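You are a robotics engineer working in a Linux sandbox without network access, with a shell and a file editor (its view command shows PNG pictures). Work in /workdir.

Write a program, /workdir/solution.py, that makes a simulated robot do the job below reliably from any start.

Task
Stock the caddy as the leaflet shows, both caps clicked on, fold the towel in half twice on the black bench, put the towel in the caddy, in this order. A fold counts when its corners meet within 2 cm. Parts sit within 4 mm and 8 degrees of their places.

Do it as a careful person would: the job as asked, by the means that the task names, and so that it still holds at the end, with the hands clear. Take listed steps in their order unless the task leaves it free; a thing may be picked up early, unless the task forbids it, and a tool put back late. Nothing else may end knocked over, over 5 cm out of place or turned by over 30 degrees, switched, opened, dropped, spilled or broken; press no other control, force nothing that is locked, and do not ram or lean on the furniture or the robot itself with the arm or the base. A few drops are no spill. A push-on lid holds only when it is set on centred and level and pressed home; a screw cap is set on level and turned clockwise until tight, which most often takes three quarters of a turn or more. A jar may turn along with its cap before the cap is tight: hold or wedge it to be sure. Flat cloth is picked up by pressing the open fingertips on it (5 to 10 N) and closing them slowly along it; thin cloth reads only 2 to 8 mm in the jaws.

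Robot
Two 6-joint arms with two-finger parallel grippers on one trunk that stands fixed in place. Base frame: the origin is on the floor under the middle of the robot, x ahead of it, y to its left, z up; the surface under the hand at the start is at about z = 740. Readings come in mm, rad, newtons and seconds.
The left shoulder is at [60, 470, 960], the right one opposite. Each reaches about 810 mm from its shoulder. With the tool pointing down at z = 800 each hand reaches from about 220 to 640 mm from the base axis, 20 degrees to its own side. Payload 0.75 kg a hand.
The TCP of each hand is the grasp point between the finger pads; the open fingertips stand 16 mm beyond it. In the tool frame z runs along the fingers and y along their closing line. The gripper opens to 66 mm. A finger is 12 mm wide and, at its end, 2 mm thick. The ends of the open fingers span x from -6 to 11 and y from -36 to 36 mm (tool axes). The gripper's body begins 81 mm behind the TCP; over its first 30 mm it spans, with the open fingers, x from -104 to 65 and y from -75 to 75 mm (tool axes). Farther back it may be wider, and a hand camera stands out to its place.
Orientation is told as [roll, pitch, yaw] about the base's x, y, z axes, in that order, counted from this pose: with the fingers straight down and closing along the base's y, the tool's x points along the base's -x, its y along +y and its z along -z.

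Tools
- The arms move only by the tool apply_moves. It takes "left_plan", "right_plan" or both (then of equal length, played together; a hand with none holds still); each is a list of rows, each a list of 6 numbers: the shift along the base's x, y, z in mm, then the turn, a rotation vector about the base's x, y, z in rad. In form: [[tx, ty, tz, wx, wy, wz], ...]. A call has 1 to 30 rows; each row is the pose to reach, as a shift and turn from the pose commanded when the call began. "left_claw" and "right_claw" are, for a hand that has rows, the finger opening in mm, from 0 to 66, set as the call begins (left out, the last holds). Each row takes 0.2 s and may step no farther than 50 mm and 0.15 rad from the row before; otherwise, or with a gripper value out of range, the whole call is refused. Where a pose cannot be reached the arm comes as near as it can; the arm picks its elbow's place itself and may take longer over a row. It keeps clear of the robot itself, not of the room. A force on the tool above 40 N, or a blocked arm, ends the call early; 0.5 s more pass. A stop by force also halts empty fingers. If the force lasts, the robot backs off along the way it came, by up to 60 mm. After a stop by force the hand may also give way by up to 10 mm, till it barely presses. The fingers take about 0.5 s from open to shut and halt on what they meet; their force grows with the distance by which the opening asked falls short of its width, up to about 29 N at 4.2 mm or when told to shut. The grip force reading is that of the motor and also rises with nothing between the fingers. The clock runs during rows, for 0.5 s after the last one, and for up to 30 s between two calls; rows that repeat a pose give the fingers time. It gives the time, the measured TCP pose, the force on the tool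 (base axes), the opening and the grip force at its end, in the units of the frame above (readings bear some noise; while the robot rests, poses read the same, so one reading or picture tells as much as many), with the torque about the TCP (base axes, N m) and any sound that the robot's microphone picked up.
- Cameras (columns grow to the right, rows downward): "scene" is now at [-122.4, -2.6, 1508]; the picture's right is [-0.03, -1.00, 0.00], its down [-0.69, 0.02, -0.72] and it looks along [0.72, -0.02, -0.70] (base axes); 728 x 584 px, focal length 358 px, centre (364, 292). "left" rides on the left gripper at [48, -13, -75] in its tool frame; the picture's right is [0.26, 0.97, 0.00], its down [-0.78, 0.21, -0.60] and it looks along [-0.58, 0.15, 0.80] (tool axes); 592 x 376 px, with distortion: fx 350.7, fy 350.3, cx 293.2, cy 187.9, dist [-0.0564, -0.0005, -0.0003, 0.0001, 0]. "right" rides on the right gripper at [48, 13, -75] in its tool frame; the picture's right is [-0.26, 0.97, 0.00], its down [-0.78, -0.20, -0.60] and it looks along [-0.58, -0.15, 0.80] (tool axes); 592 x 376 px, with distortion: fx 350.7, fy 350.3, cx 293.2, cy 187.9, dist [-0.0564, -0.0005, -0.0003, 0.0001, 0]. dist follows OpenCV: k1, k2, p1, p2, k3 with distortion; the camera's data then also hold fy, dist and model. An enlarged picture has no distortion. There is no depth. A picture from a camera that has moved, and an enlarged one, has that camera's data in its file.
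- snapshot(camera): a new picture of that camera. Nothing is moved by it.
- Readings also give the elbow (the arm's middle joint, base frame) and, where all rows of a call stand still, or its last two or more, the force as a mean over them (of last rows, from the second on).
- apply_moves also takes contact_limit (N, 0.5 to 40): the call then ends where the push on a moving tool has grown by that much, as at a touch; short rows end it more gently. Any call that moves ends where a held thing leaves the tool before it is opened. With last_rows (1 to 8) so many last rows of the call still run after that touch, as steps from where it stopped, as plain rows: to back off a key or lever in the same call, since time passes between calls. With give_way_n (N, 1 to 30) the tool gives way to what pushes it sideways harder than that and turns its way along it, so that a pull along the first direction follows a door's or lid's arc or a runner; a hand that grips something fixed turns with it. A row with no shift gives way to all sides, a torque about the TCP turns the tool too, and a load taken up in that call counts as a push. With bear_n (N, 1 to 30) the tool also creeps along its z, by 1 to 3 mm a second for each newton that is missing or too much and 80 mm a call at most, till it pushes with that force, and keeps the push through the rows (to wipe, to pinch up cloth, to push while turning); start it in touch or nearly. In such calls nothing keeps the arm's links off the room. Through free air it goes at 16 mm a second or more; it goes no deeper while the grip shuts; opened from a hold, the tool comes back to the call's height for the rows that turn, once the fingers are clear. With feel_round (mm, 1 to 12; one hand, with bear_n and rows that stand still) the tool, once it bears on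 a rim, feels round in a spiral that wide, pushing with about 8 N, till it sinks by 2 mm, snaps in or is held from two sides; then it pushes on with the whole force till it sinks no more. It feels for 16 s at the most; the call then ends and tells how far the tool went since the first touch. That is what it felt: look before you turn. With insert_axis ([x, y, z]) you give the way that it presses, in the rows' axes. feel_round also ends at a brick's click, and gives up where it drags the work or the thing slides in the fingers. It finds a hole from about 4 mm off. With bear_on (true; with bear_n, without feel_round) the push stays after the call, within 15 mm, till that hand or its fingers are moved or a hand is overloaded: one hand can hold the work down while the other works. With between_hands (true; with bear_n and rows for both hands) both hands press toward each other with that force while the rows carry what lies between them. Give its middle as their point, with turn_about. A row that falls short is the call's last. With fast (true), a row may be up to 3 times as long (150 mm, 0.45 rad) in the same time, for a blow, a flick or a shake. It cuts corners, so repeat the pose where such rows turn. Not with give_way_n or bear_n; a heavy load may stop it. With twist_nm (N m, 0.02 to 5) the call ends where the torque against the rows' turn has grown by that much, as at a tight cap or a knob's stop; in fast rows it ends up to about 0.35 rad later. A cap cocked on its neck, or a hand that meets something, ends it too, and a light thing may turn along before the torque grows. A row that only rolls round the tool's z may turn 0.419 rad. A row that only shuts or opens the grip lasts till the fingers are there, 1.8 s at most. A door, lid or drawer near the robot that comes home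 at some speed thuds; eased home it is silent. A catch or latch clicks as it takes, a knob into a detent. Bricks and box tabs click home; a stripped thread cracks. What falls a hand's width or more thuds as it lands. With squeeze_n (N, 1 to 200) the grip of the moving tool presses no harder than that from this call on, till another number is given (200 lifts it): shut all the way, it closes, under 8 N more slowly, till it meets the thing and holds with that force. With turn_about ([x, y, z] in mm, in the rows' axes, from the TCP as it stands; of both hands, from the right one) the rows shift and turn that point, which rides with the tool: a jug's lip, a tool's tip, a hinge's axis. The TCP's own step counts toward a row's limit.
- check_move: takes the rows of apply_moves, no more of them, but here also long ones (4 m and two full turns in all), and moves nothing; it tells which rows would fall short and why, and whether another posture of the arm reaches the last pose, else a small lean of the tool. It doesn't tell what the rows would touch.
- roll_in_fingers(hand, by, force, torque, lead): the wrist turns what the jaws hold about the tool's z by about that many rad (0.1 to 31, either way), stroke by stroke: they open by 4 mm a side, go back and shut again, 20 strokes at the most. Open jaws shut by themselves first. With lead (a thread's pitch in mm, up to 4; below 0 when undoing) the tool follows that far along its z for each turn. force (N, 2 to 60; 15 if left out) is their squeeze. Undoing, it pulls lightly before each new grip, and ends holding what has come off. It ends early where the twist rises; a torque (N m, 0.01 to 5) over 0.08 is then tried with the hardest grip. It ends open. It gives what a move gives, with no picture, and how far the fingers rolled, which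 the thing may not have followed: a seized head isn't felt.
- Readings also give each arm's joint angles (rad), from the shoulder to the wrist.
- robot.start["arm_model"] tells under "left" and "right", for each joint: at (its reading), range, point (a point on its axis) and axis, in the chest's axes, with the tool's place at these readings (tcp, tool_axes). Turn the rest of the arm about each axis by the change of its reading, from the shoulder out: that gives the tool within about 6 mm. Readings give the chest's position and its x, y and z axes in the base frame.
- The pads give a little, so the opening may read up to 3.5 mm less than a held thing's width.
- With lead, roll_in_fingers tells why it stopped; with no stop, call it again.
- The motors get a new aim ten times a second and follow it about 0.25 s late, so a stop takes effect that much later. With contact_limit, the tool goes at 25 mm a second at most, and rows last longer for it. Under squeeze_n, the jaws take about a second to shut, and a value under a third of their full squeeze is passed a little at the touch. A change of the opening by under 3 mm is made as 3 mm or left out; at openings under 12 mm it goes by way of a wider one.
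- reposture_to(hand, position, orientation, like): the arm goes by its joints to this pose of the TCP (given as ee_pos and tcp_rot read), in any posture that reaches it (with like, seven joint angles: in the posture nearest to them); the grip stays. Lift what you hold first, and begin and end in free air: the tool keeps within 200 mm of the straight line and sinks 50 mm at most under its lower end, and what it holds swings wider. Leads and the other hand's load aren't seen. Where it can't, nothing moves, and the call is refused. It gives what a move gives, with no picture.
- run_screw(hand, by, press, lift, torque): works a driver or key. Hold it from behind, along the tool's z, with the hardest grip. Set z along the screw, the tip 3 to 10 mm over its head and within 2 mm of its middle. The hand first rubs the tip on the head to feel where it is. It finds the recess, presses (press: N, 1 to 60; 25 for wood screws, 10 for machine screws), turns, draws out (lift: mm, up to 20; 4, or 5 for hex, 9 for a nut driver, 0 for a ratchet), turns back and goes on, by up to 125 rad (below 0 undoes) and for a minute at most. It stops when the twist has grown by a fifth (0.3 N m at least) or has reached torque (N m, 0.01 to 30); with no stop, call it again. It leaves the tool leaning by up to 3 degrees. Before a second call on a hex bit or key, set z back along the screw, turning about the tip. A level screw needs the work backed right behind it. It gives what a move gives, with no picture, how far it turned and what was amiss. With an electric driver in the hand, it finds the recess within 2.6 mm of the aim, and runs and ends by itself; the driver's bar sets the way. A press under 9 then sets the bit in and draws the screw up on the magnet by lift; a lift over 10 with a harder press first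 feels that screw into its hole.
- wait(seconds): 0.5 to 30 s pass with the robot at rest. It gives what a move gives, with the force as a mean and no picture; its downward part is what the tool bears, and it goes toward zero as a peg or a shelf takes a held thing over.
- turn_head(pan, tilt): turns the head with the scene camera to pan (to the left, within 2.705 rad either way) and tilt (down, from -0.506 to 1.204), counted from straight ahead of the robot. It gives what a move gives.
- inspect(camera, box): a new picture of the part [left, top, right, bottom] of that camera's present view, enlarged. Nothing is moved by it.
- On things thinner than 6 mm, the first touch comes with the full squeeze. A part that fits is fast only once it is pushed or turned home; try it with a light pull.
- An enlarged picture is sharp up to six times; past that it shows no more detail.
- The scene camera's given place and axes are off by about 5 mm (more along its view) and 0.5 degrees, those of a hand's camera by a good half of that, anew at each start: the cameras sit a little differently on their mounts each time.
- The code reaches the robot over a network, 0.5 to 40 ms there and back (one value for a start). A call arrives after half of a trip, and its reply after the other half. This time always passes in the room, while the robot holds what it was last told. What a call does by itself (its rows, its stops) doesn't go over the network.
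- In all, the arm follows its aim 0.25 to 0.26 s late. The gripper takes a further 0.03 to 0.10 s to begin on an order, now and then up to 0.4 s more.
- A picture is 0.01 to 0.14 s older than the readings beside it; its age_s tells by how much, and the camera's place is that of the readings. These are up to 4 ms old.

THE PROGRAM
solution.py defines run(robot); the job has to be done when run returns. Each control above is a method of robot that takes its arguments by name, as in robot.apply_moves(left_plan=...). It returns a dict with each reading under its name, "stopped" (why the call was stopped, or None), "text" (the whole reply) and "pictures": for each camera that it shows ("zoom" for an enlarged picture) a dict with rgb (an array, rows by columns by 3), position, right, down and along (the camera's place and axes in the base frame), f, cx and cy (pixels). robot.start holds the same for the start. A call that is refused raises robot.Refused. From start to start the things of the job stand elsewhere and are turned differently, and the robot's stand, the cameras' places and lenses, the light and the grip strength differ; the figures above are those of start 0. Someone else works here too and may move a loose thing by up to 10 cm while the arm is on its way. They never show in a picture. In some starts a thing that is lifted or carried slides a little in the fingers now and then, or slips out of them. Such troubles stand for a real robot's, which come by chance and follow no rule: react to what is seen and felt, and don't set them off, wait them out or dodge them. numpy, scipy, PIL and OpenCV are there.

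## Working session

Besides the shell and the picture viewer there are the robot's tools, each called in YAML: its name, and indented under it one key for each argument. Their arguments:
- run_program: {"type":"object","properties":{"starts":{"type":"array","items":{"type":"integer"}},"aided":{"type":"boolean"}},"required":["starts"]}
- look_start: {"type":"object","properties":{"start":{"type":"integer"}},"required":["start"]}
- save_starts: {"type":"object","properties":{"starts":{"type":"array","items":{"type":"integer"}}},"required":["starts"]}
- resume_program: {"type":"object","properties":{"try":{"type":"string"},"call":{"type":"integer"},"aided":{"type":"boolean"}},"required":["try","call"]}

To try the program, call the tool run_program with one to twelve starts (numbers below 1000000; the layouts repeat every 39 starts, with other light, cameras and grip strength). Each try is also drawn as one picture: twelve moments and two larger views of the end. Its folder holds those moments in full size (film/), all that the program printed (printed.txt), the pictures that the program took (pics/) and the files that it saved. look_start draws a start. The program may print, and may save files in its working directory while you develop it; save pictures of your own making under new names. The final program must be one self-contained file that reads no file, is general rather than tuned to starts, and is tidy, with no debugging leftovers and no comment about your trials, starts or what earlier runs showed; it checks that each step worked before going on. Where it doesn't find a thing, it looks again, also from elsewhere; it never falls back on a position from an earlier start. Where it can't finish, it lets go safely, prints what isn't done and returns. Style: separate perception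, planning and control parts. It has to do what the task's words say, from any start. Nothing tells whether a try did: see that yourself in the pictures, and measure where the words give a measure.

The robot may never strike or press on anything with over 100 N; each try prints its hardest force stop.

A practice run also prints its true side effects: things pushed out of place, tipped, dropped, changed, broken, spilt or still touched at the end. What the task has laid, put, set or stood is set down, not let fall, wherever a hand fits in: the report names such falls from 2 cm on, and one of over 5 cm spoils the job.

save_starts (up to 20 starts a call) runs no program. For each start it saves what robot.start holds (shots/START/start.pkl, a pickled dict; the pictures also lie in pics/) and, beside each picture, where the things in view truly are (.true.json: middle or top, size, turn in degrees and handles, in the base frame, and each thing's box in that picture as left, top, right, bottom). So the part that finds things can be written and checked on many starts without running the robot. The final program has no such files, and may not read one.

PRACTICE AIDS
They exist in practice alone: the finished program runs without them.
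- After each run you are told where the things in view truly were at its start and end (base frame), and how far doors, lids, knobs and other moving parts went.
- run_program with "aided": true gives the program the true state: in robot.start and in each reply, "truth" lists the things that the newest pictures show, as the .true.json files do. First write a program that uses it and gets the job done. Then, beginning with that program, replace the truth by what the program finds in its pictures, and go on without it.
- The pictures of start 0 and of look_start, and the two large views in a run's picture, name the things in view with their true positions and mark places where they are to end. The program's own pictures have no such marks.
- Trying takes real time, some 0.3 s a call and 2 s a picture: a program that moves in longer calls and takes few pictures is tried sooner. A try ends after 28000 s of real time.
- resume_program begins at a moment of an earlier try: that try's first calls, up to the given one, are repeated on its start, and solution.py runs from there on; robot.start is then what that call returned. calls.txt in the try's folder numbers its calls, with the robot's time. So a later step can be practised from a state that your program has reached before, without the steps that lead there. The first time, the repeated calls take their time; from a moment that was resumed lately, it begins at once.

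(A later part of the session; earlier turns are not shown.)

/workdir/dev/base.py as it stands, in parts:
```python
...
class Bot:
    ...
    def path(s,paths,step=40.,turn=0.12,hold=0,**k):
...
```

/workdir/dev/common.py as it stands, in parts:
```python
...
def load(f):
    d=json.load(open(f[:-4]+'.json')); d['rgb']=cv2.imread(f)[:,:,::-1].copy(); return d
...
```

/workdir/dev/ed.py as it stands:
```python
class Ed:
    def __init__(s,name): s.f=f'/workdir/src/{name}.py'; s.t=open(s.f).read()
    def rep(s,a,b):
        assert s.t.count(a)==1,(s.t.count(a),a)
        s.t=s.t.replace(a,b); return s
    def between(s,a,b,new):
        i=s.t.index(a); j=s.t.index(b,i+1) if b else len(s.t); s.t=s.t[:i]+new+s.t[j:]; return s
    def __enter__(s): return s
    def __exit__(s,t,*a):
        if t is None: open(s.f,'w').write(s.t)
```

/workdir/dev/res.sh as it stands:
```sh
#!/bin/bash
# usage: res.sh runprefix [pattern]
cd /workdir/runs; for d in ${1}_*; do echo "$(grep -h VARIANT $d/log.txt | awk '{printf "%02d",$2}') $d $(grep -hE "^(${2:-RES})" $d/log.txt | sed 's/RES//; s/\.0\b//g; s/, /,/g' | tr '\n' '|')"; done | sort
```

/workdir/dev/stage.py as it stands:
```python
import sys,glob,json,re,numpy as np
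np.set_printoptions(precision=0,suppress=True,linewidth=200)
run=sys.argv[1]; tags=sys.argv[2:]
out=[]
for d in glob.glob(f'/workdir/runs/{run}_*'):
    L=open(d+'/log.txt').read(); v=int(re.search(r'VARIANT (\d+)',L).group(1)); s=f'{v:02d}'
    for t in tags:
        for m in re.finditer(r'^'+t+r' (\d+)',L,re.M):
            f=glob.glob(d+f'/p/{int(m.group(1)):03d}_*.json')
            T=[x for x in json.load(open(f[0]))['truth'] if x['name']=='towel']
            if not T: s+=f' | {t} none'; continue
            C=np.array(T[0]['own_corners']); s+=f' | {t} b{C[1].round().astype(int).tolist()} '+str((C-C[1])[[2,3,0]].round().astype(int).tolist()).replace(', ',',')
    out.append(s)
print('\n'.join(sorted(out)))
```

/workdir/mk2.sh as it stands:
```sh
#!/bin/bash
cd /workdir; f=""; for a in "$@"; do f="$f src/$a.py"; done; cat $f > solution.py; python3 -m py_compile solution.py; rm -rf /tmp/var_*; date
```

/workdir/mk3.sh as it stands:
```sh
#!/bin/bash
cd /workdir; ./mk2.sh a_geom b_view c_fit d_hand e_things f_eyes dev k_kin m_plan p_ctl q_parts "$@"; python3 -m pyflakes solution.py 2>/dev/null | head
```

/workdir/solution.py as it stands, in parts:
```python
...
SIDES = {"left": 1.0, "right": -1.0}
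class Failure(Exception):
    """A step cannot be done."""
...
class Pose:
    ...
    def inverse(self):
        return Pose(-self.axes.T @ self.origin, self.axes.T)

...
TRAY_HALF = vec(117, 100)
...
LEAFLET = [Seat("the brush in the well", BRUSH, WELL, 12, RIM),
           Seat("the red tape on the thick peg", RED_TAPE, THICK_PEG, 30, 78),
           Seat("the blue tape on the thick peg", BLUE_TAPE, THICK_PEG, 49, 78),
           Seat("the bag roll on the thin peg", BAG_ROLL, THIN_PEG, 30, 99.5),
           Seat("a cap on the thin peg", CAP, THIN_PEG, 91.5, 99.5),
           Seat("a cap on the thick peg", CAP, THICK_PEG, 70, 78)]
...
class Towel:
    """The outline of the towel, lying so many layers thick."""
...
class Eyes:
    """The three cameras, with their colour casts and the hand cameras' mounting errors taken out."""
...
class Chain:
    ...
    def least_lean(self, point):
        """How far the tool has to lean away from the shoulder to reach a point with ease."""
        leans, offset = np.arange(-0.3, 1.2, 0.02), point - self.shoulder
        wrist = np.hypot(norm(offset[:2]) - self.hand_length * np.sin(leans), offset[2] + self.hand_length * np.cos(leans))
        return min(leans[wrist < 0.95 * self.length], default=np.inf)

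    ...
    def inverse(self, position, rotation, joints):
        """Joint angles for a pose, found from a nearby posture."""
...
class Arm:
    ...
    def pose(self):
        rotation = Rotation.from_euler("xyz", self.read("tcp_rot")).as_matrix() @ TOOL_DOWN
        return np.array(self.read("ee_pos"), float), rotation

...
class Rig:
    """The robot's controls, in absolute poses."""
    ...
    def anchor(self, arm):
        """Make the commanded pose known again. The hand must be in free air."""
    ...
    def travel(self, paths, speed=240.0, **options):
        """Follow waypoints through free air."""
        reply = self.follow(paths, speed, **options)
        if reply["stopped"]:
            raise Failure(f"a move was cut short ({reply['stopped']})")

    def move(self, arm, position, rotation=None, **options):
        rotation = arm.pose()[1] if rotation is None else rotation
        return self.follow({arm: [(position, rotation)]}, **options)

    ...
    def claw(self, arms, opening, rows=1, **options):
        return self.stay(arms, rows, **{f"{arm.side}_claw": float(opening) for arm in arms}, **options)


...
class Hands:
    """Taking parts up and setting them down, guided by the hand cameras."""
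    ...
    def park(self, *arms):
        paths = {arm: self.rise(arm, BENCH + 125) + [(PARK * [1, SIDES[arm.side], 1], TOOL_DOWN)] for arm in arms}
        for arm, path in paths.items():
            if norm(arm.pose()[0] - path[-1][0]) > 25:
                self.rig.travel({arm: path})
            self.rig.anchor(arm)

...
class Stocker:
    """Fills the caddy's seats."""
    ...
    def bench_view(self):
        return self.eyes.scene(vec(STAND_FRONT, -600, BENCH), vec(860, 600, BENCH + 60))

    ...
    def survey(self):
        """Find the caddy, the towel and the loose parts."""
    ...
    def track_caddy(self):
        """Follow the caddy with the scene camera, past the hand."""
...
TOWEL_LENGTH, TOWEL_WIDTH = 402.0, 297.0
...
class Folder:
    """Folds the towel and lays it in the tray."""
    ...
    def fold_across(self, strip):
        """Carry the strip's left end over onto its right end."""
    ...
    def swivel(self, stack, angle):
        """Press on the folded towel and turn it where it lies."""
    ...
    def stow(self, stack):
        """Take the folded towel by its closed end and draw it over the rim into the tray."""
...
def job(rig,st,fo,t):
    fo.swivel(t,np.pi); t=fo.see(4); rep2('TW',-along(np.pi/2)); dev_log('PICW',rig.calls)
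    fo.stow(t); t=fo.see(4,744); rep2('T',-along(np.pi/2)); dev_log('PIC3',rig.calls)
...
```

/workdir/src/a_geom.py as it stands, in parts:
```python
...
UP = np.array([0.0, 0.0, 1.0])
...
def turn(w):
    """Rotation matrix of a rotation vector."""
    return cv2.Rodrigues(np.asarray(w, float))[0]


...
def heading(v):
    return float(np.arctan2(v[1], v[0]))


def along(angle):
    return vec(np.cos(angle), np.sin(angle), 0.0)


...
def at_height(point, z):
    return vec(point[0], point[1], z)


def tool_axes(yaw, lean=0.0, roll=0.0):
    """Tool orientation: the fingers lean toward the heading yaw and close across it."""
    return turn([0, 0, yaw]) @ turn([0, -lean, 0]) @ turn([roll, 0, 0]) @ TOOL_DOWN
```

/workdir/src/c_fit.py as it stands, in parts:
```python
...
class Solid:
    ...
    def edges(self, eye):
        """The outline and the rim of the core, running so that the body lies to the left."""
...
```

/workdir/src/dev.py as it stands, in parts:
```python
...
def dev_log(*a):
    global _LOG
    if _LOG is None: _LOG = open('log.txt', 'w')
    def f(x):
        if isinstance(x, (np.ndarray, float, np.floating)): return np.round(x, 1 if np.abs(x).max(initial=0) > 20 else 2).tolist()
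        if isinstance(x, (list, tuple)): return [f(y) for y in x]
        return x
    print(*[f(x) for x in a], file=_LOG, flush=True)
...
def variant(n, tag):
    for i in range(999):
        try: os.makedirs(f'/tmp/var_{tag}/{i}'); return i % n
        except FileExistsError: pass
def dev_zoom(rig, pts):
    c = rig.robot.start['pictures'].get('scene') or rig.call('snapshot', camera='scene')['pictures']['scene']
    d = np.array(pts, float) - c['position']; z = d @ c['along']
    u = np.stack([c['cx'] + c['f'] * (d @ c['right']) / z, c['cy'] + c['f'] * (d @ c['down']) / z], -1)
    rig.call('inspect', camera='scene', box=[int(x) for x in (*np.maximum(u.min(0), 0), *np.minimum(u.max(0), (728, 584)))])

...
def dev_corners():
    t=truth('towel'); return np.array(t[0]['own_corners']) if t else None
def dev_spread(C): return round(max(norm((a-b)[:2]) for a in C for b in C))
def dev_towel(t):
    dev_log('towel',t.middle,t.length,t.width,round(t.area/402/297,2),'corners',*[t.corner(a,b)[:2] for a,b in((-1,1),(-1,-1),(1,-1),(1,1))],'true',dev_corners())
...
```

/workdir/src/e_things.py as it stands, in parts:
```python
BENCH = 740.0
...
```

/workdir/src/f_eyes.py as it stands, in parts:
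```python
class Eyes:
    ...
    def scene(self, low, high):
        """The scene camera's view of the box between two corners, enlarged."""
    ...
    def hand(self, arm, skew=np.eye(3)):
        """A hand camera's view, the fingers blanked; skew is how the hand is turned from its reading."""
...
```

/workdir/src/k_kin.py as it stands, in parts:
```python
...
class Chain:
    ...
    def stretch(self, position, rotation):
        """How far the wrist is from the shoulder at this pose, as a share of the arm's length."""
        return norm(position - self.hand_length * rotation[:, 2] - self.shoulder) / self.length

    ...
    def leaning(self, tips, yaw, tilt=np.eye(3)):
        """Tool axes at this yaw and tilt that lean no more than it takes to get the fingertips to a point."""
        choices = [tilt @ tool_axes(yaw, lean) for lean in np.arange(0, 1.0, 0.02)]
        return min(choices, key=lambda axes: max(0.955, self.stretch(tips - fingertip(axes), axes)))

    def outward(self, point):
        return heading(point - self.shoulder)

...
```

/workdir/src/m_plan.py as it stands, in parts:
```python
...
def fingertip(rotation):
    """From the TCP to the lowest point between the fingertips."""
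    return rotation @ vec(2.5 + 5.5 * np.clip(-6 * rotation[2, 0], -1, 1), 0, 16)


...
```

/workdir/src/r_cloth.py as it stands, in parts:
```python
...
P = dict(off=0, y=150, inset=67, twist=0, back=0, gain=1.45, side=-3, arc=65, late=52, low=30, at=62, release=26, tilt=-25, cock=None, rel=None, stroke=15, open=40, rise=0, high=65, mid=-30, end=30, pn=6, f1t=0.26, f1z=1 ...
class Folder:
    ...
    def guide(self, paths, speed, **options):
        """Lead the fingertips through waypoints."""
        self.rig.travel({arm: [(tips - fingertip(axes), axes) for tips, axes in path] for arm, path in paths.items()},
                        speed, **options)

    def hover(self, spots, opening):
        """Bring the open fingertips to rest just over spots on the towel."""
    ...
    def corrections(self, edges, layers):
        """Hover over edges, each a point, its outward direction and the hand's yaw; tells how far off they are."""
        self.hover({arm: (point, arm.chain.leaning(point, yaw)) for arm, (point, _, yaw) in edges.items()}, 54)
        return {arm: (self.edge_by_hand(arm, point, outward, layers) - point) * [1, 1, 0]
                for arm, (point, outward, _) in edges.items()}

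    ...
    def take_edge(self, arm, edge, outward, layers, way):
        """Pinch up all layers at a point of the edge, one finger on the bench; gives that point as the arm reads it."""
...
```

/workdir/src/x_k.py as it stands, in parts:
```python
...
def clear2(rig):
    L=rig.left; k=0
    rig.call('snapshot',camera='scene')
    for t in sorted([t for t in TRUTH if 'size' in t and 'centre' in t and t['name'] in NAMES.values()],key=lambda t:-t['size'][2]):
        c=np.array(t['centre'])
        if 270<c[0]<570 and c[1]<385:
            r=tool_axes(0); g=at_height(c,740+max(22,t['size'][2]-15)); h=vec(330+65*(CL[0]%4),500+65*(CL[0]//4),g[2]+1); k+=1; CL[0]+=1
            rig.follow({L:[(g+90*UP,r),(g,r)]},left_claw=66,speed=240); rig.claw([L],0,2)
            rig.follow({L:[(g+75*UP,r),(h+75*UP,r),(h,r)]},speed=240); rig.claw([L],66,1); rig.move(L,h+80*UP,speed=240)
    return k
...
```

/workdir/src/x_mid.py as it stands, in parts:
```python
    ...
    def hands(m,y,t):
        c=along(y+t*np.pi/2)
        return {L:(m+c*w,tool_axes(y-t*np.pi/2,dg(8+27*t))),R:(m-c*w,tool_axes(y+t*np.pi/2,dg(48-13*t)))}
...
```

run_program:
  starts: [23,62,101,179,218,335,452,1,9,15,27,37]
  aided: true

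```text
start 23: the program ran to its end; ended at 195 s after 118 calls; force stops 0; side effects: none; picture: runs/036_start23/film.png
truly, at the start (base frame, mm): round brush middle [291.0, 258.0, 768.0], turned -108.0 degrees; red tape roll middle [744.0, 230.0, 749.0], turned -55.0 degrees; blue tape roll middle [450.0, 245.0, 749.0], turned 56.0 degrees; waste bag roll middle [440.0, 438.0, 770.0], turned -33.0 degrees; peg cap middle [629.0, 247.0, 748.0], turned -99.0 degrees; peg cap middle [562.0, 209.0, 748.0], turned -4.0 degrees; towel middle [432.0, -39.0, 743.0], its own corners [[295.0, 180.0, 743.0], [267.0, -221.0, 743.0], [563.0, -251.0, 743.0], [590.0, 150.0, 743.0]], 100% lying open; black bench top [564.0, -30.0, 740.0], turned 0.0 degrees; caddy top [410.0, -375.0, 744.0], turned -90.0 degrees; caddy middle [448.0, -375.0, 790.0], turned -90.0 degrees
truly, at the end (base frame, mm): round brush middle [332.0, 500.0, 768.0], turned -107.0 degrees; red tape roll middle [744.0, 230.0, 749.0], turned -55.0 degrees; blue tape roll middle [398.0, 503.0, 749.0], turned 58.0 degrees; waste bag roll middle [439.0, 422.0, 770.0], turned -31.0 degrees; peg cap middle [629.0, 247.0, 748.0], turned -99.0 degrees; peg cap middle [465.0, 503.0, 748.0], turned -8.0 degrees; towel middle [403.0, -375.0, 756.0], its own corners [[333.0, -288.0, 767.0], [336.0, -286.0, 747.0], [327.0, -281.0, 752.0], [329.0, -278.0, 759.0]], 26% lying open; black bench top [564.0, -30.0, 740.0], turned 0.0 degrees; caddy top [410.0, -375.0, 744.0], turned -90.0 degrees; caddy middle [448.0, -375.0, 790.0], turned -90.0 degrees

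start 62: the program ran to its end; ended at 217 s after 128 calls; force stops 0; side effects: none; picture: runs/036_start62/film.png
truly, at the start (base frame, mm): round brush middle [291.0, 258.0, 768.0], turned -108.0 degrees; red tape roll middle [744.0, 230.0, 749.0], turned -55.0 degrees; blue tape roll middle [450.0, 245.0, 749.0], turned 56.0 degrees; waste bag roll middle [440.0, 438.0, 770.0], turned -33.0 degrees; peg cap middle [629.0, 247.0, 748.0], turned -99.0 degrees; peg cap middle [562.0, 209.0, 748.0], turned -4.0 degrees; towel middle [432.0, -39.0, 743.0], its own corners [[295.0, 180.0, 743.0], [267.0, -221.0, 743.0], [563.0, -251.0, 743.0], [590.0, 150.0, 743.0]], 100% lying open; black bench top [564.0, -30.0, 740.0], turned 0.0 degrees; caddy top [410.0, -375.0, 744.0], turned -90.0 degrees; caddy middle [448.0, -375.0, 790.0], turned -90.0 degrees; leaflet middle [750.0, -371.0, 873.0], turned -83.0 degrees
truly, at the end (base frame, mm): round brush middle [526.0, 497.0, 768.0], turned -102.0 degrees; red tape roll middle [744.0, 230.0, 749.0], turned -55.0 degrees; blue tape roll middle [399.0, 500.0, 749.0], turned 58.0 degrees; waste bag roll middle [440.0, 438.0, 770.0], turned -33.0 degrees; peg cap middle [629.0, 247.0, 748.0], turned -99.0 degrees; peg cap middle [327.0, 568.0, 759.0], turned -92.0 degrees; towel middle [407.0, -375.0, 757.0], its own corners [[332.0, -289.0, 766.0], [341.0, -287.0, 747.0], [332.0, -284.0, 752.0], [327.0, -277.0, 759.0]], 27% lying open; black bench top [564.0, -30.0, 740.0], turned 0.0 degrees; caddy top [410.0, -375.0, 744.0], turned -90.0 degrees; caddy middle [447.0, -375.0, 790.0], turned -90.0 degrees

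start 101: the program ran to its end; ended at 193 s after 113 calls; force stops 0; side effects: none; picture: runs/036_start101/film.png
truly, at the start (base frame, mm): round brush middle [291.0, 258.0, 768.0], turned -108.0 degrees; red tape roll middle [744.0, 230.0, 749.0], turned -55.0 degrees; blue tape roll middle [450.0, 245.0, 749.0], turned 56.0 degrees; waste bag roll middle [440.0, 438.0, 770.0], turned -33.0 degrees; peg cap middle [629.0, 247.0, 748.0], turned -99.0 degrees; peg cap middle [562.0, 209.0, 748.0], turned -4.0 degrees; towel middle [432.0, -39.0, 743.0], its own corners [[295.0, 180.0, 743.0], [267.0, -221.0, 743.0], [563.0, -251.0, 743.0], [590.0, 150.0, 743.0]], 100% lying open; black bench top [564.0, -30.0, 740.0], turned 0.0 degrees; caddy top [410.0, -375.0, 744.0], turned -90.0 degrees
truly, at the end (base frame, mm): round brush middle [332.0, 500.0, 768.0], turned -105.0 degrees; red tape roll middle [744.0, 230.0, 749.0], turned -55.0 degrees; blue tape roll middle [399.0, 503.0, 749.0], turned 59.0 degrees; waste bag roll middle [440.0, 427.0, 770.0], turned -31.0 degrees; peg cap middle [629.0, 247.0, 748.0], turned -99.0 degrees; peg cap middle [465.0, 504.0, 748.0], turned -3.0 degrees; towel middle [401.0, -380.0, 757.0], its own corners [[317.0, -316.0, 765.0], [326.0, -292.0, 747.0], [315.0, -289.0, 752.0], [313.0, -299.0, 759.0]], 27% lying open; black bench top [564.0, -30.0, 740.0], turned 0.0 degrees; caddy top [410.0, -375.0, 744.0], turned -90.0 degrees; caddy middle [448.0, -375.0, 790.0], turned -90.0 degrees

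start 179: the program ran to its end; ended at 210 s after 125 calls; force stops 0; side effects: none; picture: runs/036_start179/film.png
truly, at the start (base frame, mm): round brush middle [291.0, 258.0, 768.0], turned -108.0 degrees; red tape roll middle [744.0, 230.0, 749.0], turned -55.0 degrees; blue tape roll middle [450.0, 245.0, 749.0], turned 56.0 degrees; waste bag roll middle [440.0, 438.0, 770.0], turned -33.0 degrees; peg cap middle [629.0, 247.0, 748.0], turned -99.0 degrees; peg cap middle [562.0, 209.0, 748.0], turned -4.0 degrees; towel middle [432.0, -39.0, 743.0], its own corners [[295.0, 180.0, 743.0], [267.0, -221.0, 743.0], [563.0, -251.0, 743.0], [590.0, 150.0, 743.0]], 100% lying open; black bench top [564.0, -30.0, 740.0], turned 0.0 degrees; caddy top [410.0, -375.0, 744.0], turned -90.0 degrees; caddy middle [448.0, -375.0, 790.0], turned -90.0 degrees
truly, at the end (base frame, mm): round brush middle [524.0, 506.0, 768.0], turned -106.0 degrees; red tape roll middle [744.0, 230.0, 749.0], turned -55.0 degrees; blue tape roll middle [400.0, 502.0, 749.0], turned 59.0 degrees; waste bag roll middle [440.0, 426.0, 770.0], turned -31.0 degrees; peg cap middle [629.0, 247.0, 748.0], turned -99.0 degrees; peg cap middle [467.0, 503.0, 748.0], turned -6.0 degrees; towel middle [399.0, -383.0, 758.0], its own corners [[324.0, -308.0, 766.0], [328.0, -296.0, 747.0], [318.0, -292.0, 752.0], [321.0, -294.0, 760.0]], 26% lying open; black bench top [564.0, -30.0, 740.0], turned 0.0 degrees; caddy top [410.0, -375.0, 744.0], turned -90.0 degrees; caddy middle [447.0, -375.0, 790.0], turned -90.0 degrees

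start 218: the program ran to its end; ended at 199 s after 118 calls; force stops 0; side effects: none; picture: runs/036_start218/film.png
truly, at the start (base frame, mm): round brush middle [291.0, 258.0, 768.0], turned -108.0 degrees; red tape roll middle [744.0, 230.0, 749.0], turned -55.0 degrees; blue tape roll middle [450.0, 245.0, 749.0], turned 56.0 degrees; waste bag roll middle [440.0, 438.0, 770.0], turned -33.0 degrees; peg cap middle [629.0, 247.0, 748.0], turned -99.0 degrees; peg cap middle [562.0, 209.0, 748.0], turned -4.0 degrees; towel middle [432.0, -39.0, 743.0], its own corners [[295.0, 180.0, 743.0], [267.0, -221.0, 743.0], [563.0, -251.0, 743.0], [590.0, 150.0, 743.0]], 100% lying open; black bench top [564.0, -30.0, 740.0], turned 0.0 degrees; caddy top [410.0, -375.0, 744.0], turned -90.0 degrees; caddy middle [448.0, -375.0, 790.0], turned -90.0 degrees
truly, at the end (base frame, mm): round brush middle [332.0, 504.0, 768.0], turned -108.0 degrees; red tape roll middle [744.0, 230.0, 749.0], turned -55.0 degrees; blue tape roll middle [402.0, 500.0, 749.0], turned 57.0 degrees; waste bag roll middle [440.0, 424.0, 770.0], turned -30.0 degrees; peg cap middle [629.0, 247.0, 748.0], turned -99.0 degrees; peg cap middle [470.0, 498.0, 748.0], turned -3.0 degrees; towel middle [399.0, -374.0, 758.0], its own corners [[316.0, -308.0, 766.0], [323.0, -287.0, 747.0], [311.0, -287.0, 752.0], [309.0, -290.0, 759.0]], 27% lying open; black bench top [564.0, -30.0, 740.0], turned 0.0 degrees; caddy top [410.0, -375.0, 744.0], turned -90.0 degrees; caddy middle [448.0, -375.0, 790.0], turned -90.0 degrees

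start 335: the program ran to its end; ended at 204 s after 120 calls; force stops 0; side effects: none; picture: runs/036_start335/film.png
truly, at the start (base frame, mm): round brush middle [291.0, 258.0, 768.0], turned -108.0 degrees; red tape roll middle [744.0, 230.0, 749.0], turned -55.0 degrees; blue tape roll middle [450.0, 245.0, 749.0], turned 56.0 degrees; waste bag roll middle [440.0, 438.0, 770.0], turned -33.0 degrees; peg cap middle [629.0, 247.0, 748.0], turned -99.0 degrees; peg cap middle [562.0, 209.0, 748.0], turned -4.0 degrees; towel middle [432.0, -39.0, 743.0], its own corners [[295.0, 180.0, 743.0], [267.0, -221.0, 743.0], [563.0, -251.0, 743.0], [590.0, 150.0, 743.0]], 100% lying open; black bench top [564.0, -30.0, 740.0], turned 0.0 degrees; caddy top [410.0, -375.0, 744.0], turned -90.0 degrees; caddy middle [448.0, -375.0, 790.0], turned -90.0 degrees
truly, at the end (base frame, mm): round brush middle [335.0, 500.0, 768.0], turned -106.0 degrees; red tape roll middle [744.0, 230.0, 749.0], turned -55.0 degrees; blue tape roll middle [528.0, 474.0, 767.0], turned -6.0 degrees; waste bag roll middle [440.0, 437.0, 770.0], turned -33.0 degrees; peg cap middle [629.0, 247.0, 748.0], turned -99.0 degrees; peg cap middle [468.0, 500.0, 748.0], turned -5.0 degrees; towel middle [404.0, -374.0, 757.0], its own corners [[337.0, -294.0, 765.0], [345.0, -274.0, 747.0], [337.0, -273.0, 759.0], [332.0, -277.0, 762.0]], 27% lying open; black bench top [564.0, -30.0, 740.0], turned 0.0 degrees; caddy top [410.0, -375.0, 744.0], turned -90.0 degrees; caddy middle [448.0, -375.0, 790.0], turned -90.0 degrees

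start 452: the program ran to its end; ended at 190 s after 111 calls; force stops 0; side effects: none; picture: runs/036_start452/film.png
truly, at the start (base frame, mm): round brush middle [291.0, 258.0, 768.0], turned -108.0 degrees; red tape roll middle [744.0, 230.0, 749.0], turned -55.0 degrees; blue tape roll middle [450.0, 245.0, 749.0], turned 56.0 degrees; waste bag roll middle [440.0, 438.0, 770.0], turned -33.0 degrees; peg cap middle [629.0, 247.0, 748.0], turned -99.0 degrees; peg cap middle [562.0, 209.0, 748.0], turned -4.0 degrees; towel middle [432.0, -39.0, 743.0], its own corners [[295.0, 180.0, 743.0], [267.0, -221.0, 743.0], [563.0, -251.0, 743.0], [590.0, 150.0, 743.0]], 100% lying open; black bench top [564.0, -30.0, 740.0], turned 0.0 degrees; caddy top [410.0, -375.0, 744.0], turned -90.0 degrees; caddy middle [448.0, -375.0, 790.0], turned -90.0 degrees
truly, at the end (base frame, mm): round brush middle [332.0, 503.0, 768.0], turned -107.0 degrees; red tape roll middle [744.0, 230.0, 749.0], turned -55.0 degrees; blue tape roll middle [400.0, 501.0, 749.0], turned 58.0 degrees; waste bag roll middle [440.0, 422.0, 770.0], turned -29.0 degrees; peg cap middle [629.0, 247.0, 748.0], turned -99.0 degrees; peg cap middle [467.0, 497.0, 748.0], turned -4.0 degrees; towel middle [398.0, -385.0, 758.0], its own corners [[327.0, -312.0, 767.0], [339.0, -284.0, 747.0], [326.0, -283.0, 752.0], [325.0, -289.0, 759.0]], 27% lying open; black bench top [564.0, -30.0, 740.0], turned 0.0 degrees; caddy top [410.0, -375.0, 744.0], turned -90.0 degrees; caddy middle [448.0, -375.0, 790.0], turned -90.0 degrees

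start 1: the program ran to its end; ended at 171 s after 104 calls; force stops 0; side effects: none; picture: runs/036_start1/film.png
truly, at the start (base frame, mm): round brush middle [244.0, 275.0, 768.0], turned 168.0 degrees; red tape roll middle [540.0, 407.0, 749.0], turned -113.0 degrees; blue tape roll middle [335.0, 242.0, 749.0], turned -109.0 degrees; waste bag roll middle [310.0, 405.0, 770.0], turned 28.0 degrees; peg cap middle [614.0, 235.0, 748.0], turned -56.0 degrees; peg cap middle [620.0, 350.0, 748.0], turned 21.0 degrees; towel middle [419.0, -24.0, 743.0], its own corners [[274.0, 190.0, 743.0], [261.0, -212.0, 743.0], [557.0, -231.0, 743.0], [571.0, 170.0, 743.0]], 100% lying open; black bench top [514.0, -30.0, 740.0], turned 0.0 degrees; caddy top [360.0, -375.0, 744.0], turned -90.0 degrees; caddy middle [398.0, -375.0, 790.0], turned -90.0 degrees
truly, at the end (base frame, mm): round brush middle [244.0, 275.0, 768.0], turned 168.0 degrees; red tape roll middle [540.0, 407.0, 749.0], turned -113.0 degrees; blue tape roll middle [329.0, 501.0, 749.0], turned -109.0 degrees; waste bag roll middle [310.0, 405.0, 770.0], turned 28.0 degrees; peg cap middle [614.0, 235.0, 748.0], turned -56.0 degrees; peg cap middle [620.0, 350.0, 748.0], turned 21.0 degrees; towel middle [352.0, -387.0, 758.0], its own corners [[266.0, -311.0, 764.0], [290.0, -299.0, 747.0], [278.0, -295.0, 752.0], [268.0, -294.0, 759.0]], 27% lying open; black bench top [514.0, -30.0, 740.0], turned 0.0 degrees; caddy top [360.0, -375.0, 744.0], turned -90.0 degrees; caddy middle [398.0, -375.0, 790.0], turned -90.0 degrees; leaflet middle [713.0, -358.0, 873.0], turned -93.0 degrees

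start 9: the program ran to its end; ended at 170 s after 107 calls; force stops 0; side effects: none; picture: runs/036_start9/film.png
truly, at the start (base frame, mm): round brush middle [609.0, 299.0, 768.0], turned 67.0 degrees; red tape roll middle [354.0, 438.0, 749.0], turned -143.0 degrees; blue tape roll middle [387.0, 243.0, 749.0], turned 163.0 degrees; waste bag roll middle [280.0, 439.0, 770.0], turned -11.0 degrees; peg cap middle [248.0, 339.0, 748.0], turned 49.0 degrees; peg cap middle [434.0, 389.0, 748.0], turned -149.0 degrees; towel middle [452.0, -9.0, 743.0], its own corners [[294.0, 196.0, 743.0], [305.0, -206.0, 743.0], [602.0, -208.0, 743.0], [591.0, 194.0, 743.0]], 100% lying open; black bench top [514.0, -30.0, 740.0], turned 0.0 degrees; caddy top [360.0, -375.0, 744.0], turned -90.0 degrees; caddy middle [398.0, -375.0, 790.0], turned -90.0 degrees
truly, at the end (base frame, mm): round brush middle [609.0, 299.0, 768.0], turned 67.0 degrees; red tape roll middle [354.0, 438.0, 749.0], turned -143.0 degrees; blue tape roll middle [329.0, 500.0, 749.0], turned 163.0 degrees; waste bag roll middle [280.0, 439.0, 770.0], turned -11.0 degrees; peg cap middle [248.0, 339.0, 748.0], turned 49.0 degrees; peg cap middle [432.0, 392.0, 748.0], turned -149.0 degrees; towel middle [347.0, -377.0, 757.0], its own corners [[280.0, -296.0, 766.0], [285.0, -294.0, 747.0], [275.0, -288.0, 752.0], [282.0, -260.0, 781.0]], 27% lying open; black bench top [514.0, -30.0, 740.0], turned 0.0 degrees; caddy top [360.0, -375.0, 744.0], turned -90.0 degrees; caddy middle [398.0, -375.0, 790.0], turned -90.0 degrees

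start 15: the program ran to its end; ended at 194 s after 111 calls; force stops 0; side effects: none; picture: runs/036_start15/film.png
truly, at the start (base frame, mm): round brush middle [697.0, 350.0, 768.0], turned -23.0 degrees; red tape roll middle [594.0, 323.0, 749.0], turned 7.0 degrees; blue tape roll middle [426.0, 238.0, 749.0], turned -90.0 degrees; waste bag roll middle [565.0, 233.0, 770.0], turned -97.0 degrees; peg cap middle [333.0, 224.0, 748.0], turned 162.0 degrees; peg cap middle [680.0, 186.0, 748.0], turned -170.0 degrees; towel middle [467.0, -38.0, 743.0], its own corners [[307.0, 166.0, 743.0], [321.0, -236.0, 743.0], [618.0, -236.0, 743.0], [604.0, 166.0, 743.0]], 100% lying open; black bench top [614.0, -30.0, 740.0], turned 0.0 degrees; caddy top [460.0, -375.0, 744.0], turned -90.0 degrees; caddy middle [498.0, -375.0, 790.0], turned -90.0 degrees
truly, at the end (base frame, mm): round brush middle [697.0, 350.0, 768.0], turned -23.0 degrees; red tape roll middle [594.0, 323.0, 749.0], turned 7.0 degrees; blue tape roll middle [394.0, 502.0, 749.0], turned -89.0 degrees; waste bag roll middle [335.0, 498.0, 770.0], turned -96.0 degrees; peg cap middle [458.0, 500.0, 748.0], turned 162.0 degrees; peg cap middle [680.0, 186.0, 748.0], turned -170.0 degrees; towel middle [450.0, -389.0, 758.0], its own corners [[364.0, -314.0, 762.0], [390.0, -298.0, 747.0], [381.0, -294.0, 752.0], [365.0, -298.0, 757.0]], 27% lying open; black bench top [614.0, -30.0, 740.0], turned 0.0 degrees; caddy top [460.0, -375.0, 744.0], turned -90.0 degrees; caddy middle [498.0, -375.0, 790.0], turned -90.0 degrees

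start 27: the program ran to its end; ended at 182 s after 112 calls; force stops 0; side effects: none; picture: runs/036_start27/film.png
truly, at the start (base frame, mm): round brush middle [417.0, 453.0, 768.0], turned -120.0 degrees; red tape roll middle [681.0, 152.0, 749.0], turned -125.0 degrees; blue tape roll middle [342.0, 334.0, 749.0], turned 35.0 degrees; waste bag roll middle [481.0, 223.0, 770.0], turned -109.0 degrees; peg cap middle [618.0, 357.0, 748.0], turned 127.0 degrees; peg cap middle [593.0, 235.0, 748.0], turned -39.0 degrees; towel middle [470.0, -26.0, 743.0], its own corners [[329.0, 191.0, 743.0], [309.0, -211.0, 743.0], [605.0, -236.0, 743.0], [625.0, 166.0, 743.0]], 100% lying open; black bench top [614.0, -30.0, 740.0], turned 0.0 degrees; caddy top [460.0, -375.0, 744.0], turned -90.0 degrees
truly, at the end (base frame, mm): round brush middle [428.0, 444.0, 768.0], turned -117.0 degrees; red tape roll middle [681.0, 152.0, 749.0], turned -125.0 degrees; blue tape roll middle [395.0, 499.0, 749.0], turned 34.0 degrees; waste bag roll middle [329.0, 500.0, 770.0], turned -110.0 degrees; peg cap middle [618.0, 357.0, 748.0], turned 127.0 degrees; peg cap middle [593.0, 235.0, 748.0], turned -39.0 degrees; towel middle [451.0, -378.0, 757.0], its own corners [[386.0, -288.0, 767.0], [389.0, -284.0, 747.0], [385.0, -278.0, 752.0], [387.0, -273.0, 765.0]], 27% lying open; black bench top [614.0, -30.0, 740.0], turned 0.0 degrees; caddy top [460.0, -375.0, 744.0], turned -90.0 degrees; caddy middle [498.0, -375.0, 790.0], turned -90.0 degrees

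start 37: the program ran to its end; ended at 189 s after 115 calls; force stops 0; side effects: none; picture: runs/036_start37/film.png
truly, at the start (base frame, mm): round brush middle [358.0, 423.0, 768.0], turned 113.0 degrees; red tape roll middle [572.0, 416.0, 749.0], turned 31.0 degrees; blue tape roll middle [478.0, 237.0, 749.0], turned -101.0 degrees; waste bag roll middle [501.0, 487.0, 770.0], turned -97.0 degrees; peg cap middle [356.0, 302.0, 748.0], turned 112.0 degrees; peg cap middle [563.0, 286.0, 748.0], turned -41.0 degrees; towel middle [516.0, -44.0, 743.0], its own corners [[365.0, 166.0, 743.0], [363.0, -236.0, 743.0], [660.0, -247.0, 743.0], [662.0, 154.0, 743.0]], 100% lying open; black bench top [614.0, -30.0, 740.0], turned 0.0 degrees; caddy top [460.0, -375.0, 744.0], turned -90.0 degrees; caddy middle [498.0, -375.0, 790.0], turned -90.0 degrees
truly, at the end (base frame, mm): round brush middle [358.0, 423.0, 768.0], turned 113.0 degrees; red tape roll middle [572.0, 416.0, 749.0], turned 31.0 degrees; blue tape roll middle [329.0, 498.0, 749.0], turned -102.0 degrees; waste bag roll middle [501.0, 487.0, 770.0], turned -97.0 degrees; peg cap middle [396.0, 500.0, 748.0], turned 112.0 degrees; peg cap middle [461.0, 501.0, 748.0], turned -42.0 degrees; towel middle [457.0, -390.0, 759.0], its own corners [[381.0, -309.0, 767.0], [385.0, -314.0, 747.0], [374.0, -303.0, 751.0], [376.0, -299.0, 758.0]], 26% lying open; black bench top [614.0, -30.0, 740.0], turned 0.0 degrees; caddy top [460.0, -375.0, 744.0], turned -90.0 degrees; caddy middle [497.0, -375.0, 790.0], turned -90.0 degrees
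```

```bash
cd /workdir && dev/res.sh 036; python3 dev/stage.py 036 PICA PICH PICB PIC3 | sed -E 's/ b\[[^]]*\]//g; s/\[(-?[0-9]+),(-?[0-9]+),(-?[0-9]+)\]/\2/g'
```

```text
00 036_start23 | sh 0.8 3.1| op 3.8 3.8| F1 [6,-11] [4,-11]| sh 2.4| sh -5.3| op 6.3| mv 14 5 sl [0,0] pe [1,-1] le [-1,-2]| F2 20 [[-6,-8],[5,-10],[-2,-20]]| TW 17 [[-1,-3],[5,-9],[-2,-17]]| op 8.4| T 11 [[3,2],[9,-5],[7,-8]]|
01 036_start1  0.35 -40| sh -1.9 -0.8| op 3.3 4.2| F1 [7,-14] [11,-12]| sh 6.7| sh 1.4| op 6.3| mv 17 0 sl [0,0] pe [-0,-1] le [-1,-1]| F2 23 [[14,-7],[10,-12],[16,-16]]| TW 24 [[15,-8],[8,-14],[14,-19]]| op 8.4| T 27 [[24,12],[12,-4],[22,-5]]|
02 036_start452  7 -45| sh 0.5 0.3| op 5.7 4.1| F1 [8,-11] [9,-10]| sh 5.2| sh 1.1| op 6.5| mv 14 3 sl [0,0] pe [1,1] le [-0,-1]| F2 16 [[1,2],[10,-10],[5,-14]]| TW 18 [[6,5],[9,-12],[5,-13]]| op 9.2| T 30 [[12,28],[13,-1],[14,5]]|
03 036_start218  35 9 -45 -10| sh -0.1 0.3| op 4 4| F1 [9,-11] [6,-9]| sh 5.6| sh 1.3| op 6| mv 21 1 sl [0,0] pe [0,0] le [-1,-1]| F2 17 [[-6,1],[7,-9],[3,-14]]| TW 18 [[-2,5],[6,-9],[2,-13]]| op 10.8| T 22 [[7,21],[12,0],[14,3]]|
04 036_start27  100 20| sh -0.7 1| op 4.2 4.2| F1 [8,-11] [8,-12]| sh 1.6| sh -0.2| op 6.1| mv 19 3 sl [0,0] pe [1,2] le [-1,-1]| F2 24 [[-2,-13],[8,-12],[3,-24]]| TW 23 [[0,-9],[6,-13],[0,-23]]| op 8.6| T 15 [[3,4],[4,-6],[2,-11]]|
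05 036_start179  0.35 100 20 -45 -20| sh -3.7 -1.2| op 3.8 4.1| F1 [6,-12] [6,-11]| sh 3.7| sh -1.8| op 5.8| mv 12 1 sl [1,2] pe [-0,1] le [-1,0]| F2 19 [[-10,-6],[6,-11],[-4,-19]]| TW 16 [[-5,-0],[6,-10],[-4,-16]]| op 9| T 17 [[4,12],[10,-4],[7,-2]]|
06 036_start62  7 0| sh 2.9 0.3| op 6.1 4| F1 [7,-12] [6,-11]| sh 5.7| sh 3.7| op 6.7| mv 12 3 sl [0,0] pe [0,0] le [-0,0]| F2 20 [[2,-7],[6,-10],[7,-19]]| TW 20 [[5,-5],[5,-11],[6,-19]]| op 9.2| T 17 [[9,2],[9,-3],[14,-10]]|
07 036_start9  35 9 -40 0 -20| sh -1.2 0.9| op 3.4 3.8| F1 [10,-11] [8,-12]| sh 3| sh 2| op 6.8| mv 27 7 sl [0,0] pe [4,-2] le [-1,1]| F2 47 [[-8,-8],[8,-12],[-16,-44]]| TW 47 [[-4,-4],[5,-14],[-16,-44]]| op 8.4| T 36 [[5,2],[10,-6],[3,-34]]|
08 036_start37  130 10| sh -3.4 -5.9| op 5.7 4.4| F1 [8,-14] [9,-13]| sh 1.2| sh 8.5| op 6.6| mv 24 3 sl [0,0] pe [0,1] le [-1,-1]| F2 18 [[-3,-8],[10,-13],[5,-17]]| TW 18 [[1,-5],[7,-15],[4,-18]]| op 8.6| T 17 [[4,-5],[11,-11],[9,-15]]|
09 036_start101  0.35 -40 100 20| sh 2.8 1.9| op 5.8 3.8| F1 [7,-14] [7,-12]| sh 5.3| sh 3.3| op 5.8| mv 18 0 sl [0,1] pe [0,0] le [-0,-1]| F2 16 [[-1,1],[8,-12],[1,-14]]| TW 17 [[5,5],[7,-12],[3,-12]]| op 9.6| T 27 [[9,24],[11,-3],[13,7]]|
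10 036_start335  7 42 -35| sh 3.4 3.3| op 4.2 5.2| F1 [5,-13] [5,-12]| sh 6.3| sh 1.9| op 6| mv 16 -1 sl [0,1] pe [-0,-0] le [0,-1]| F2 15 [[0,2],[6,-11],[4,-12]]| TW 16 [[5,5],[5,-11],[6,-11]]| op 9.2| T 22 [[8,20],[8,-1],[13,3]]|
11 036_start15  35 9 42 -35| sh -2.5 0.1| op 4.4 4.1| F1 [6,-12] [7,-13]| sh 6.7| sh 2.4| op 6.2| mv 18 1 sl [0,0] pe [1,-2] le [-1,1]| F2 25 [[15,-6],[7,-12],[18,-17]]| TW 24 [[15,-7],[3,-14],[13,-20]]| op 9| T 31 [[26,16],[9,-4],[25,0]]|
00 | PICA [9,17,3] | PICH [8,12,2] | PICB [5,8,-1] | PIC3 [5,8,-2]
01 | PICA [13,18,6] | PICH [10,14,8] | PICB [5,9,0] | PIC3 [4,5,-12]
02 | PICA [12,13,-6] | PICH [8,7,-7] | PICB [2,-3,-19] | PIC3 [1,-5,-28]
03 | PICA [9,12,-8] | PICH [5,9,-2] | PICB [0,-4,-21] | PIC3 [0,-3,-21]
04 | PICA [13,23,9] | PICH [9,17,10] | PICB [6,11,0] | PIC3 [6,11,-4]
05 | PICA [11,13,-3] | PICH [8,9,2] | PICB [4,2,-12] | PIC3 [4,2,-12]
06 | PICA [11,19,4] | PICH [9,16,5] | PICB [3,10,-2] | PIC3 [3,10,-2]
07 | PICA [13,43,3] | PICH [11,46,8] | PICB [5,34,-2] | PIC3 [6,34,-2]
08 | PICA [14,16,1] | PICH [12,17,10] | PICB [12,16,7] | PIC3 [11,15,5]
09 | PICA [11,6,-12] | PICH [5,-1,-10] | PICB [3,-6,-19] | PIC3 [3,-7,-24]
10 | PICA [11,10,-9] | PICH [9,5,-8] | PICB [1,-2,-15] | PIC3 [1,-3,-20]
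11 | PICA [14,21,7] | PICH [10,11,3] | PICB [4,4,-7] | PIC3 [4,0,-16]
```

```bash
cd /workdir; cat > tmp/e4.py <<'EOF'
import sys; sys.path.insert(0,'/workdir/dev')
from ed import Ed
with Ed('k_kin') as e:
    e.between('    def leaning','    def outward','''    def leaning(self, tips, yaw, tilt=np.eye(3), toward=None):
        """Tool axes at this yaw and tilt that lean no more than it takes to get the fingertips to a point.

        They lean toward the given heading, or else toward the yaw, which keeps both fingertips level.
        """
        hinge = np.cross(along(yaw if toward is None else toward), UP)
        choices = [tilt @ turn(lean * hinge) @ tool_axes(yaw) for lean in np.arange(0, 1.0, 0.02)]
        return min(choices, key=lambda axes: max(0.955, self.stretch(tips - fingertip(axes), axes)))

    def reaching(self, tips, yaw):
        """Like leaning, but straight away from the shoulder, where the arm's readings err alike."""
        return self.leaning(tips, yaw, toward=self.outward(tips))

''')
with Ed('r_cloth') as e:
    e.rep('self.hover({arm: (point, arm.chain.leaning(point, yaw)) for arm, (point, _, yaw) in edges.items()}, 54)',
          'self.hover({arm: (point + 2 * UP, arm.chain.reaching(point + 40 * UP, yaw)) for arm, (point, _, yaw) in edges.items()}, 40)')
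    e.between('        tips = at_height(goal + 20 * left','        self.take_edge(arm, sounded','''        goal = goal + self.corrections({arm: (goal, -left, heading(ahead))}, 2)[arm]
        landing = arm.chain.reaching(at_height(goal + 65 * left, BENCH + 50), heading(ahead) + np.radians(P["twist"]))
''')
    e.rep('back=0','back=4'); e.rep('stroke=15','stroke=0'); e.rep('high=65, mid=-30','high=130, mid=10')
    e.rep('''        steps = [rise * UP] * (rise > 0) + [sweep * outward + rise * UP, (sweep + 12) * outward + 25 * UP]''','''        steps = [sweep * outward, (sweep + 12) * outward + 25 * UP] if sweep else [25 * UP]''')
    e.rep('''        self.guide({arm: path}, 100)
''','''        self.guide({arm: path}, 100)
        self.eyes.hand(arm); dev_log("PICL", self.rig.calls)  # dev
''')
EOF
python3 tmp/e4.py
cat > src/x_v.py <<'EOF'
B={}
S=[{},{'high':115},{'high':145},{'tilt':-10},{'mid':-20},{'mid':35},{'high':115,'tilt':-10},{'high':145,'tilt':-10},{'tilt':-35},{'high':160},{'STACK.reach':54},{'at':75}]
F=[{'y':150,'f1z':7},{'y':175,'f1z':7},{'y':175,'f1z':4}]
VARS=[{**F[i%3],**s} for i,s in enumerate(S)]
EOF
sed -i 's/if 270<c\[0\]<570 and c\[1\]<385:/if 270<c[0]<570 and c[1]<435:/; s/h=vec(330+65\*(CL\[0\]%4),500+65\*(CL\[0\]\/\/4),g\[2\]+1)/h=vec(345+60*CL[0],515-0*CL[0],g[2]+1)/' src/x_k.py
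python3 - <<'EOF'
import json,glob
for s in range(39):
    T=json.load(open(glob.glob(f'/workdir/shots/{s}/pics/*scene.true.json')[0])); T=T if isinstance(T,list) else T.get('things',T)
    n=[x['centre'] for x in T if x['name'] in('round brush','red tape roll','blue tape roll','waste bag roll','peg cap')]
    b=[x for x in T if x['name']=='black bench']
    print(s,sum(270<c[0]<570 and c[1]<435 for c in n),sum(320<c[0]<620 and c[1]>=435 for c in n),end=' | ')
print(b)
EOF
./mk3.sh r_cloth x_v x_j x_k; rm -rf /tmp/var_k
```

```text
0 4 0 | 1 3 0 | 2 4 0 | 3 3 0 | 4 4 1 | 5 3 0 | 6 3 2 | 7 4 0 | 8 6 0 | 9 2 1 | 10 5 1 | 11 5 0 | 12 4 0 | 13 6 0 | 14 4 1 | 15 3 0 | 16 3 1 | 17 4 0 | 18 3 1 | 19 4 0 | 20 4 1 | 21 4 0 | 22 5 0 | 23 3 1 | 24 4 1 | 25 3 0 | 26 6 0 | 27 2 1 | 28 3 0 | 29 3 1 | 30 4 0 | 31 5 0 | 32 4 0 | 33 5 1 | 34 4 0 | 35 3 1 | 36 4 0 | 37 4 1 | 38 6 0 | [{'name': 'black bench', 'top': [564.0, -80.0, 740.0], 'size': [638.0, 1210.0], 'yaw': 0.0}]
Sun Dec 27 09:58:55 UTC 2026
```

```bash
cd /workdir && cat > src/s_job.py <<'EOF'


class Job:
    """The whole task; each step is checked, and tried again where it went wrong."""

    def __init__(self, robot):
        self.troubles = (Failure, robot.Refused)
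        self.rig = Rig(robot)
        self.eyes = Eyes(self.rig)
        self.hands = Hands(self.rig, self.eyes)
        self.stocker = Stocker(self.rig, self.eyes, self.hands)
        self.folder = Folder(self.rig, self.eyes, self.hands, self.stocker)

    def prepare(self):
        """Find the things, and show each hand camera its fingers against the bright towel."""
        for arm in self.rig.arms.values():
            self.rig.anchor(arm)
        self.stocker.survey()
        towel = self.stocker.towel
        for arm in self.rig.arms.values():
            position = towel.middle + 90 * SIDES[arm.side] * towel.left - 60 * towel.ahead + 130 * UP
            lean = max(0.0, arm.chain.least_lean(position) + 0.1)
            self.rig.travel({arm: [(position, tool_axes(arm.chain.outward(position) / 2, lean))]})
            self.eyes.hand(arm)
            self.hands.park(arm)
        self.folder.known = True

    def free_hands(self):
        """Set down whatever is held, and take the hands out of the way."""
        for arm in self.rig.arms.values():
            for step in (self.stocker.put_aside, self.folder.drop, self.hands.park):
                try:
                    step(arm)
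                except self.troubles as trouble:
                    dev_log("RES FREE", str(trouble)[:70])  # dev
                    print(f"While freeing the {arm.side} hand: {trouble}")

    def keep_at(self, step, is_done, setbacks):
        """Repeat a step till its work is seen to be done; tells whether it is."""
        for _ in range(setbacks + 5):
            try:
                step()
            except self.troubles as trouble:
                print(f"Setback: {trouble}")
                dev_log("RES FAIL", self.rig.calls, str(trouble)[:70]); dev_bench(self.rig)  # dev
                self.free_hands()
                setbacks -= 1
            if is_done() or setbacks < 0:
                break
        return is_done()

    def do(self):
        """Work through the task in its order; gives what is left undone."""
        stocker, folder = self.stocker, self.folder
        steps = [("finding the things", self.prepare, lambda: folder.known, 2)]
        steps += [(seat.name, lambda seat=seat: stocker.advance(seat), lambda seat=seat: seat in stocker.filled, 5) for seat in LEAFLET]
        steps += [("the towel's first fold", folder.advance, lambda: folder.folds >= 1, 3),
                  ("the towel's second fold", folder.advance, lambda: folder.folds >= 2, 3),
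                  ("the towel in the caddy", folder.advance, lambda: folder.stowed, 3)]
        while steps and self.keep_at(*steps[0][1:]):
            dev_step(steps[0][0], self)  # dev
            steps.pop(0)
        self.free_hands()
        return [step[0] for step in steps]


def run(robot):
    dev_variant()  # dev
    undone = Job(robot).do()
    dev_log("RES undone", len(undone))  # dev
    print("Not done: " + "; ".join(undone) + "." if undone else "The caddy is stocked and the folded towel lies in it.")
EOF
cat >> src/dev.py <<'EOF'
def dev_bench(rig): dev_zoom(rig,[[200,550,740],[200,-550,740],[800,550,800],[800,-550,800]]); dev_log('PICF',rig.calls)
def dev_variant():
    v=variant(len(VARS),'k'); dev_log('VARIANT',v); P.update(VARS[v]); dev_log('RES',*[x for k,x in VARS[v].items() if k not in B or B[k]!=x])
    for k,x in VARS[v].items():
        if '.' in k: setattr(globals()[k.split('.')[0]+'_PINCH'],k.split('.')[1],x)
def dev_rep(tag,rig,flip=False):
    H=dev_corners(); dev_log('PIC'+tag,rig.calls)
    if H is not None: dev_log('RES',tag,dev_spread(H),((H-H[1])*(-1 if flip else 1))[[0,2,3],:2].round())
def dev_step(name,job):
    rig=job.rig; D=dev_corners()
    if name==LEAFLET[-1].name: t=job.stocker.towel; dev_log('RES stocked',round(rig.readings['time_s']),round(t.length),round(t.width))
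    if 'first' in name and D is not None: dev_log('RES F1',(D[3]-D[0])[:2],(D[2]-D[1])[:2]); dev_log('PIC1',rig.calls)
    if 'second' in name: dev_rep('2',rig)
    if 'in the caddy' in name: dev_rep('3',rig,True)
EOF
cat > tmp/e5.py <<'EOF'
import sys; sys.path.insert(0,'/workdir/dev')
from ed import Ed
with Ed('r_cloth') as e:
    e.between('        self.rig, self.eyes, self.hands, self.stocker =','    def guide','''        self.rig, self.eyes, self.hands, self.stocker = rig, eyes, hands, stocker
        self.known = self.turned = self.stowed = False
        self.folds = 0

    def see(self):
        """The towel, as the scene camera sees it from close; its area tells how often it is folded."""
        self.hands.park(*self.rig.arms.values())
        rough = Towel(self.stocker.bench_view())
        folds = int(np.clip(np.round(np.log2(TOWEL_LENGTH * TOWEL_WIDTH / rough.area)), 0, 2))
        view = self.eyes.scene(rough.outline.min(0) - [45, 45, 30], rough.outline.max(0) + [45, 45, 30])
        towel = Towel(view, 2 ** folds)
        dev_towel(towel)  # dev
        return towel, folds

''')
    e.rep('''    def fold_lengthwise''','''    def drop(self, arm):
        """Let go of the cloth, if the hand has it, from low down."""
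        position, axes = arm.pose()
        if arm in self.holding:
            self.holding.remove(arm)
            self.rig.move(arm, at_height(position, min(position[2], BENCH + 60)), speed=80)
            self.rig.claw([arm], 44, 2)

    def fold_lengthwise''')
    e.rep('        self.folds = 0\n','        self.folds = 0\n        self.holding = set()\n')
    e.rep('''        rig.claw(arms, 0, 2, squeeze_n=200, **pressing)
''','''        self.holding.update(arms)
        rig.claw(arms, 0, 2, squeeze_n=200, **pressing)
''')
    e.rep('''        self.rig.claw(arms, opening, 2)
''','''        self.rig.claw(arms, opening, 2)
        self.holding.clear()
''')
    e.t+='''
    def advance(self):
        """One step toward the folded towel in the tray, and a look at what came of it."""
        self.stocker.track_caddy()
        towel, folds = self.see()
        if folds == 0:
            self.fold_lengthwise(towel)
        elif folds == 1:
            self.fold_across(towel)
        elif not self.turned:
            self.swivel(towel, np.pi)
            self.turned = True
        else:
            self.stow(towel)
        towel, folds = self.see()
        if folds == 2 and self.turned and not self.stowed and towel.middle[1] > -200: dev_rep("W", self.rig, True)  # dev
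        inside = np.abs(self.stocker.caddy.inverse()(towel.outline)[:, :2]) < TRAY_HALF + 22
        self.stowed = folds == 2 and inside.all(1).mean() > 0.9
        dev_log("RES is", round(towel.length), round(towel.width))  # dev
        if not np.allclose([towel.length, towel.width], TOWEL_SIZES[folds], atol=35):
            raise Failure(f"the towel measures {towel.length:.0f} by {towel.width:.0f} mm")
        self.folds = folds
'''
    e.rep('TOWEL_LENGTH, TOWEL_WIDTH = 402.0, 297.0\n','TOWEL_LENGTH, TOWEL_WIDTH = 402.0, 297.0\nTOWEL_SIZES = [(410, 305), (410, 148), (210, 160)]\n')
with Ed('q_parts') as e:
    e.rep('''        if arm.opening < arm.held.kind.width - 12:
            arm.held = None
            return
        position, rotation = arm.pose()
        lean''','''        if arm.held is None or arm.opening < arm.held.kind.width - 12:
            arm.held = None
            return
        position, rotation = arm.pose()
        lean''')
    e.rep('dev_log("RES seated"','dev_log("seated"')
EOF
python3 tmp/e5.py; sed -i 's/^def dev_towel(t):/def dev_towel(t):/' src/dev.py; ./mk3.sh r_cloth x_v s_job; rm -rf /tmp/var_k; grep -c "" solution.py
```

```text
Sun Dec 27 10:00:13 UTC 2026
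2014
```

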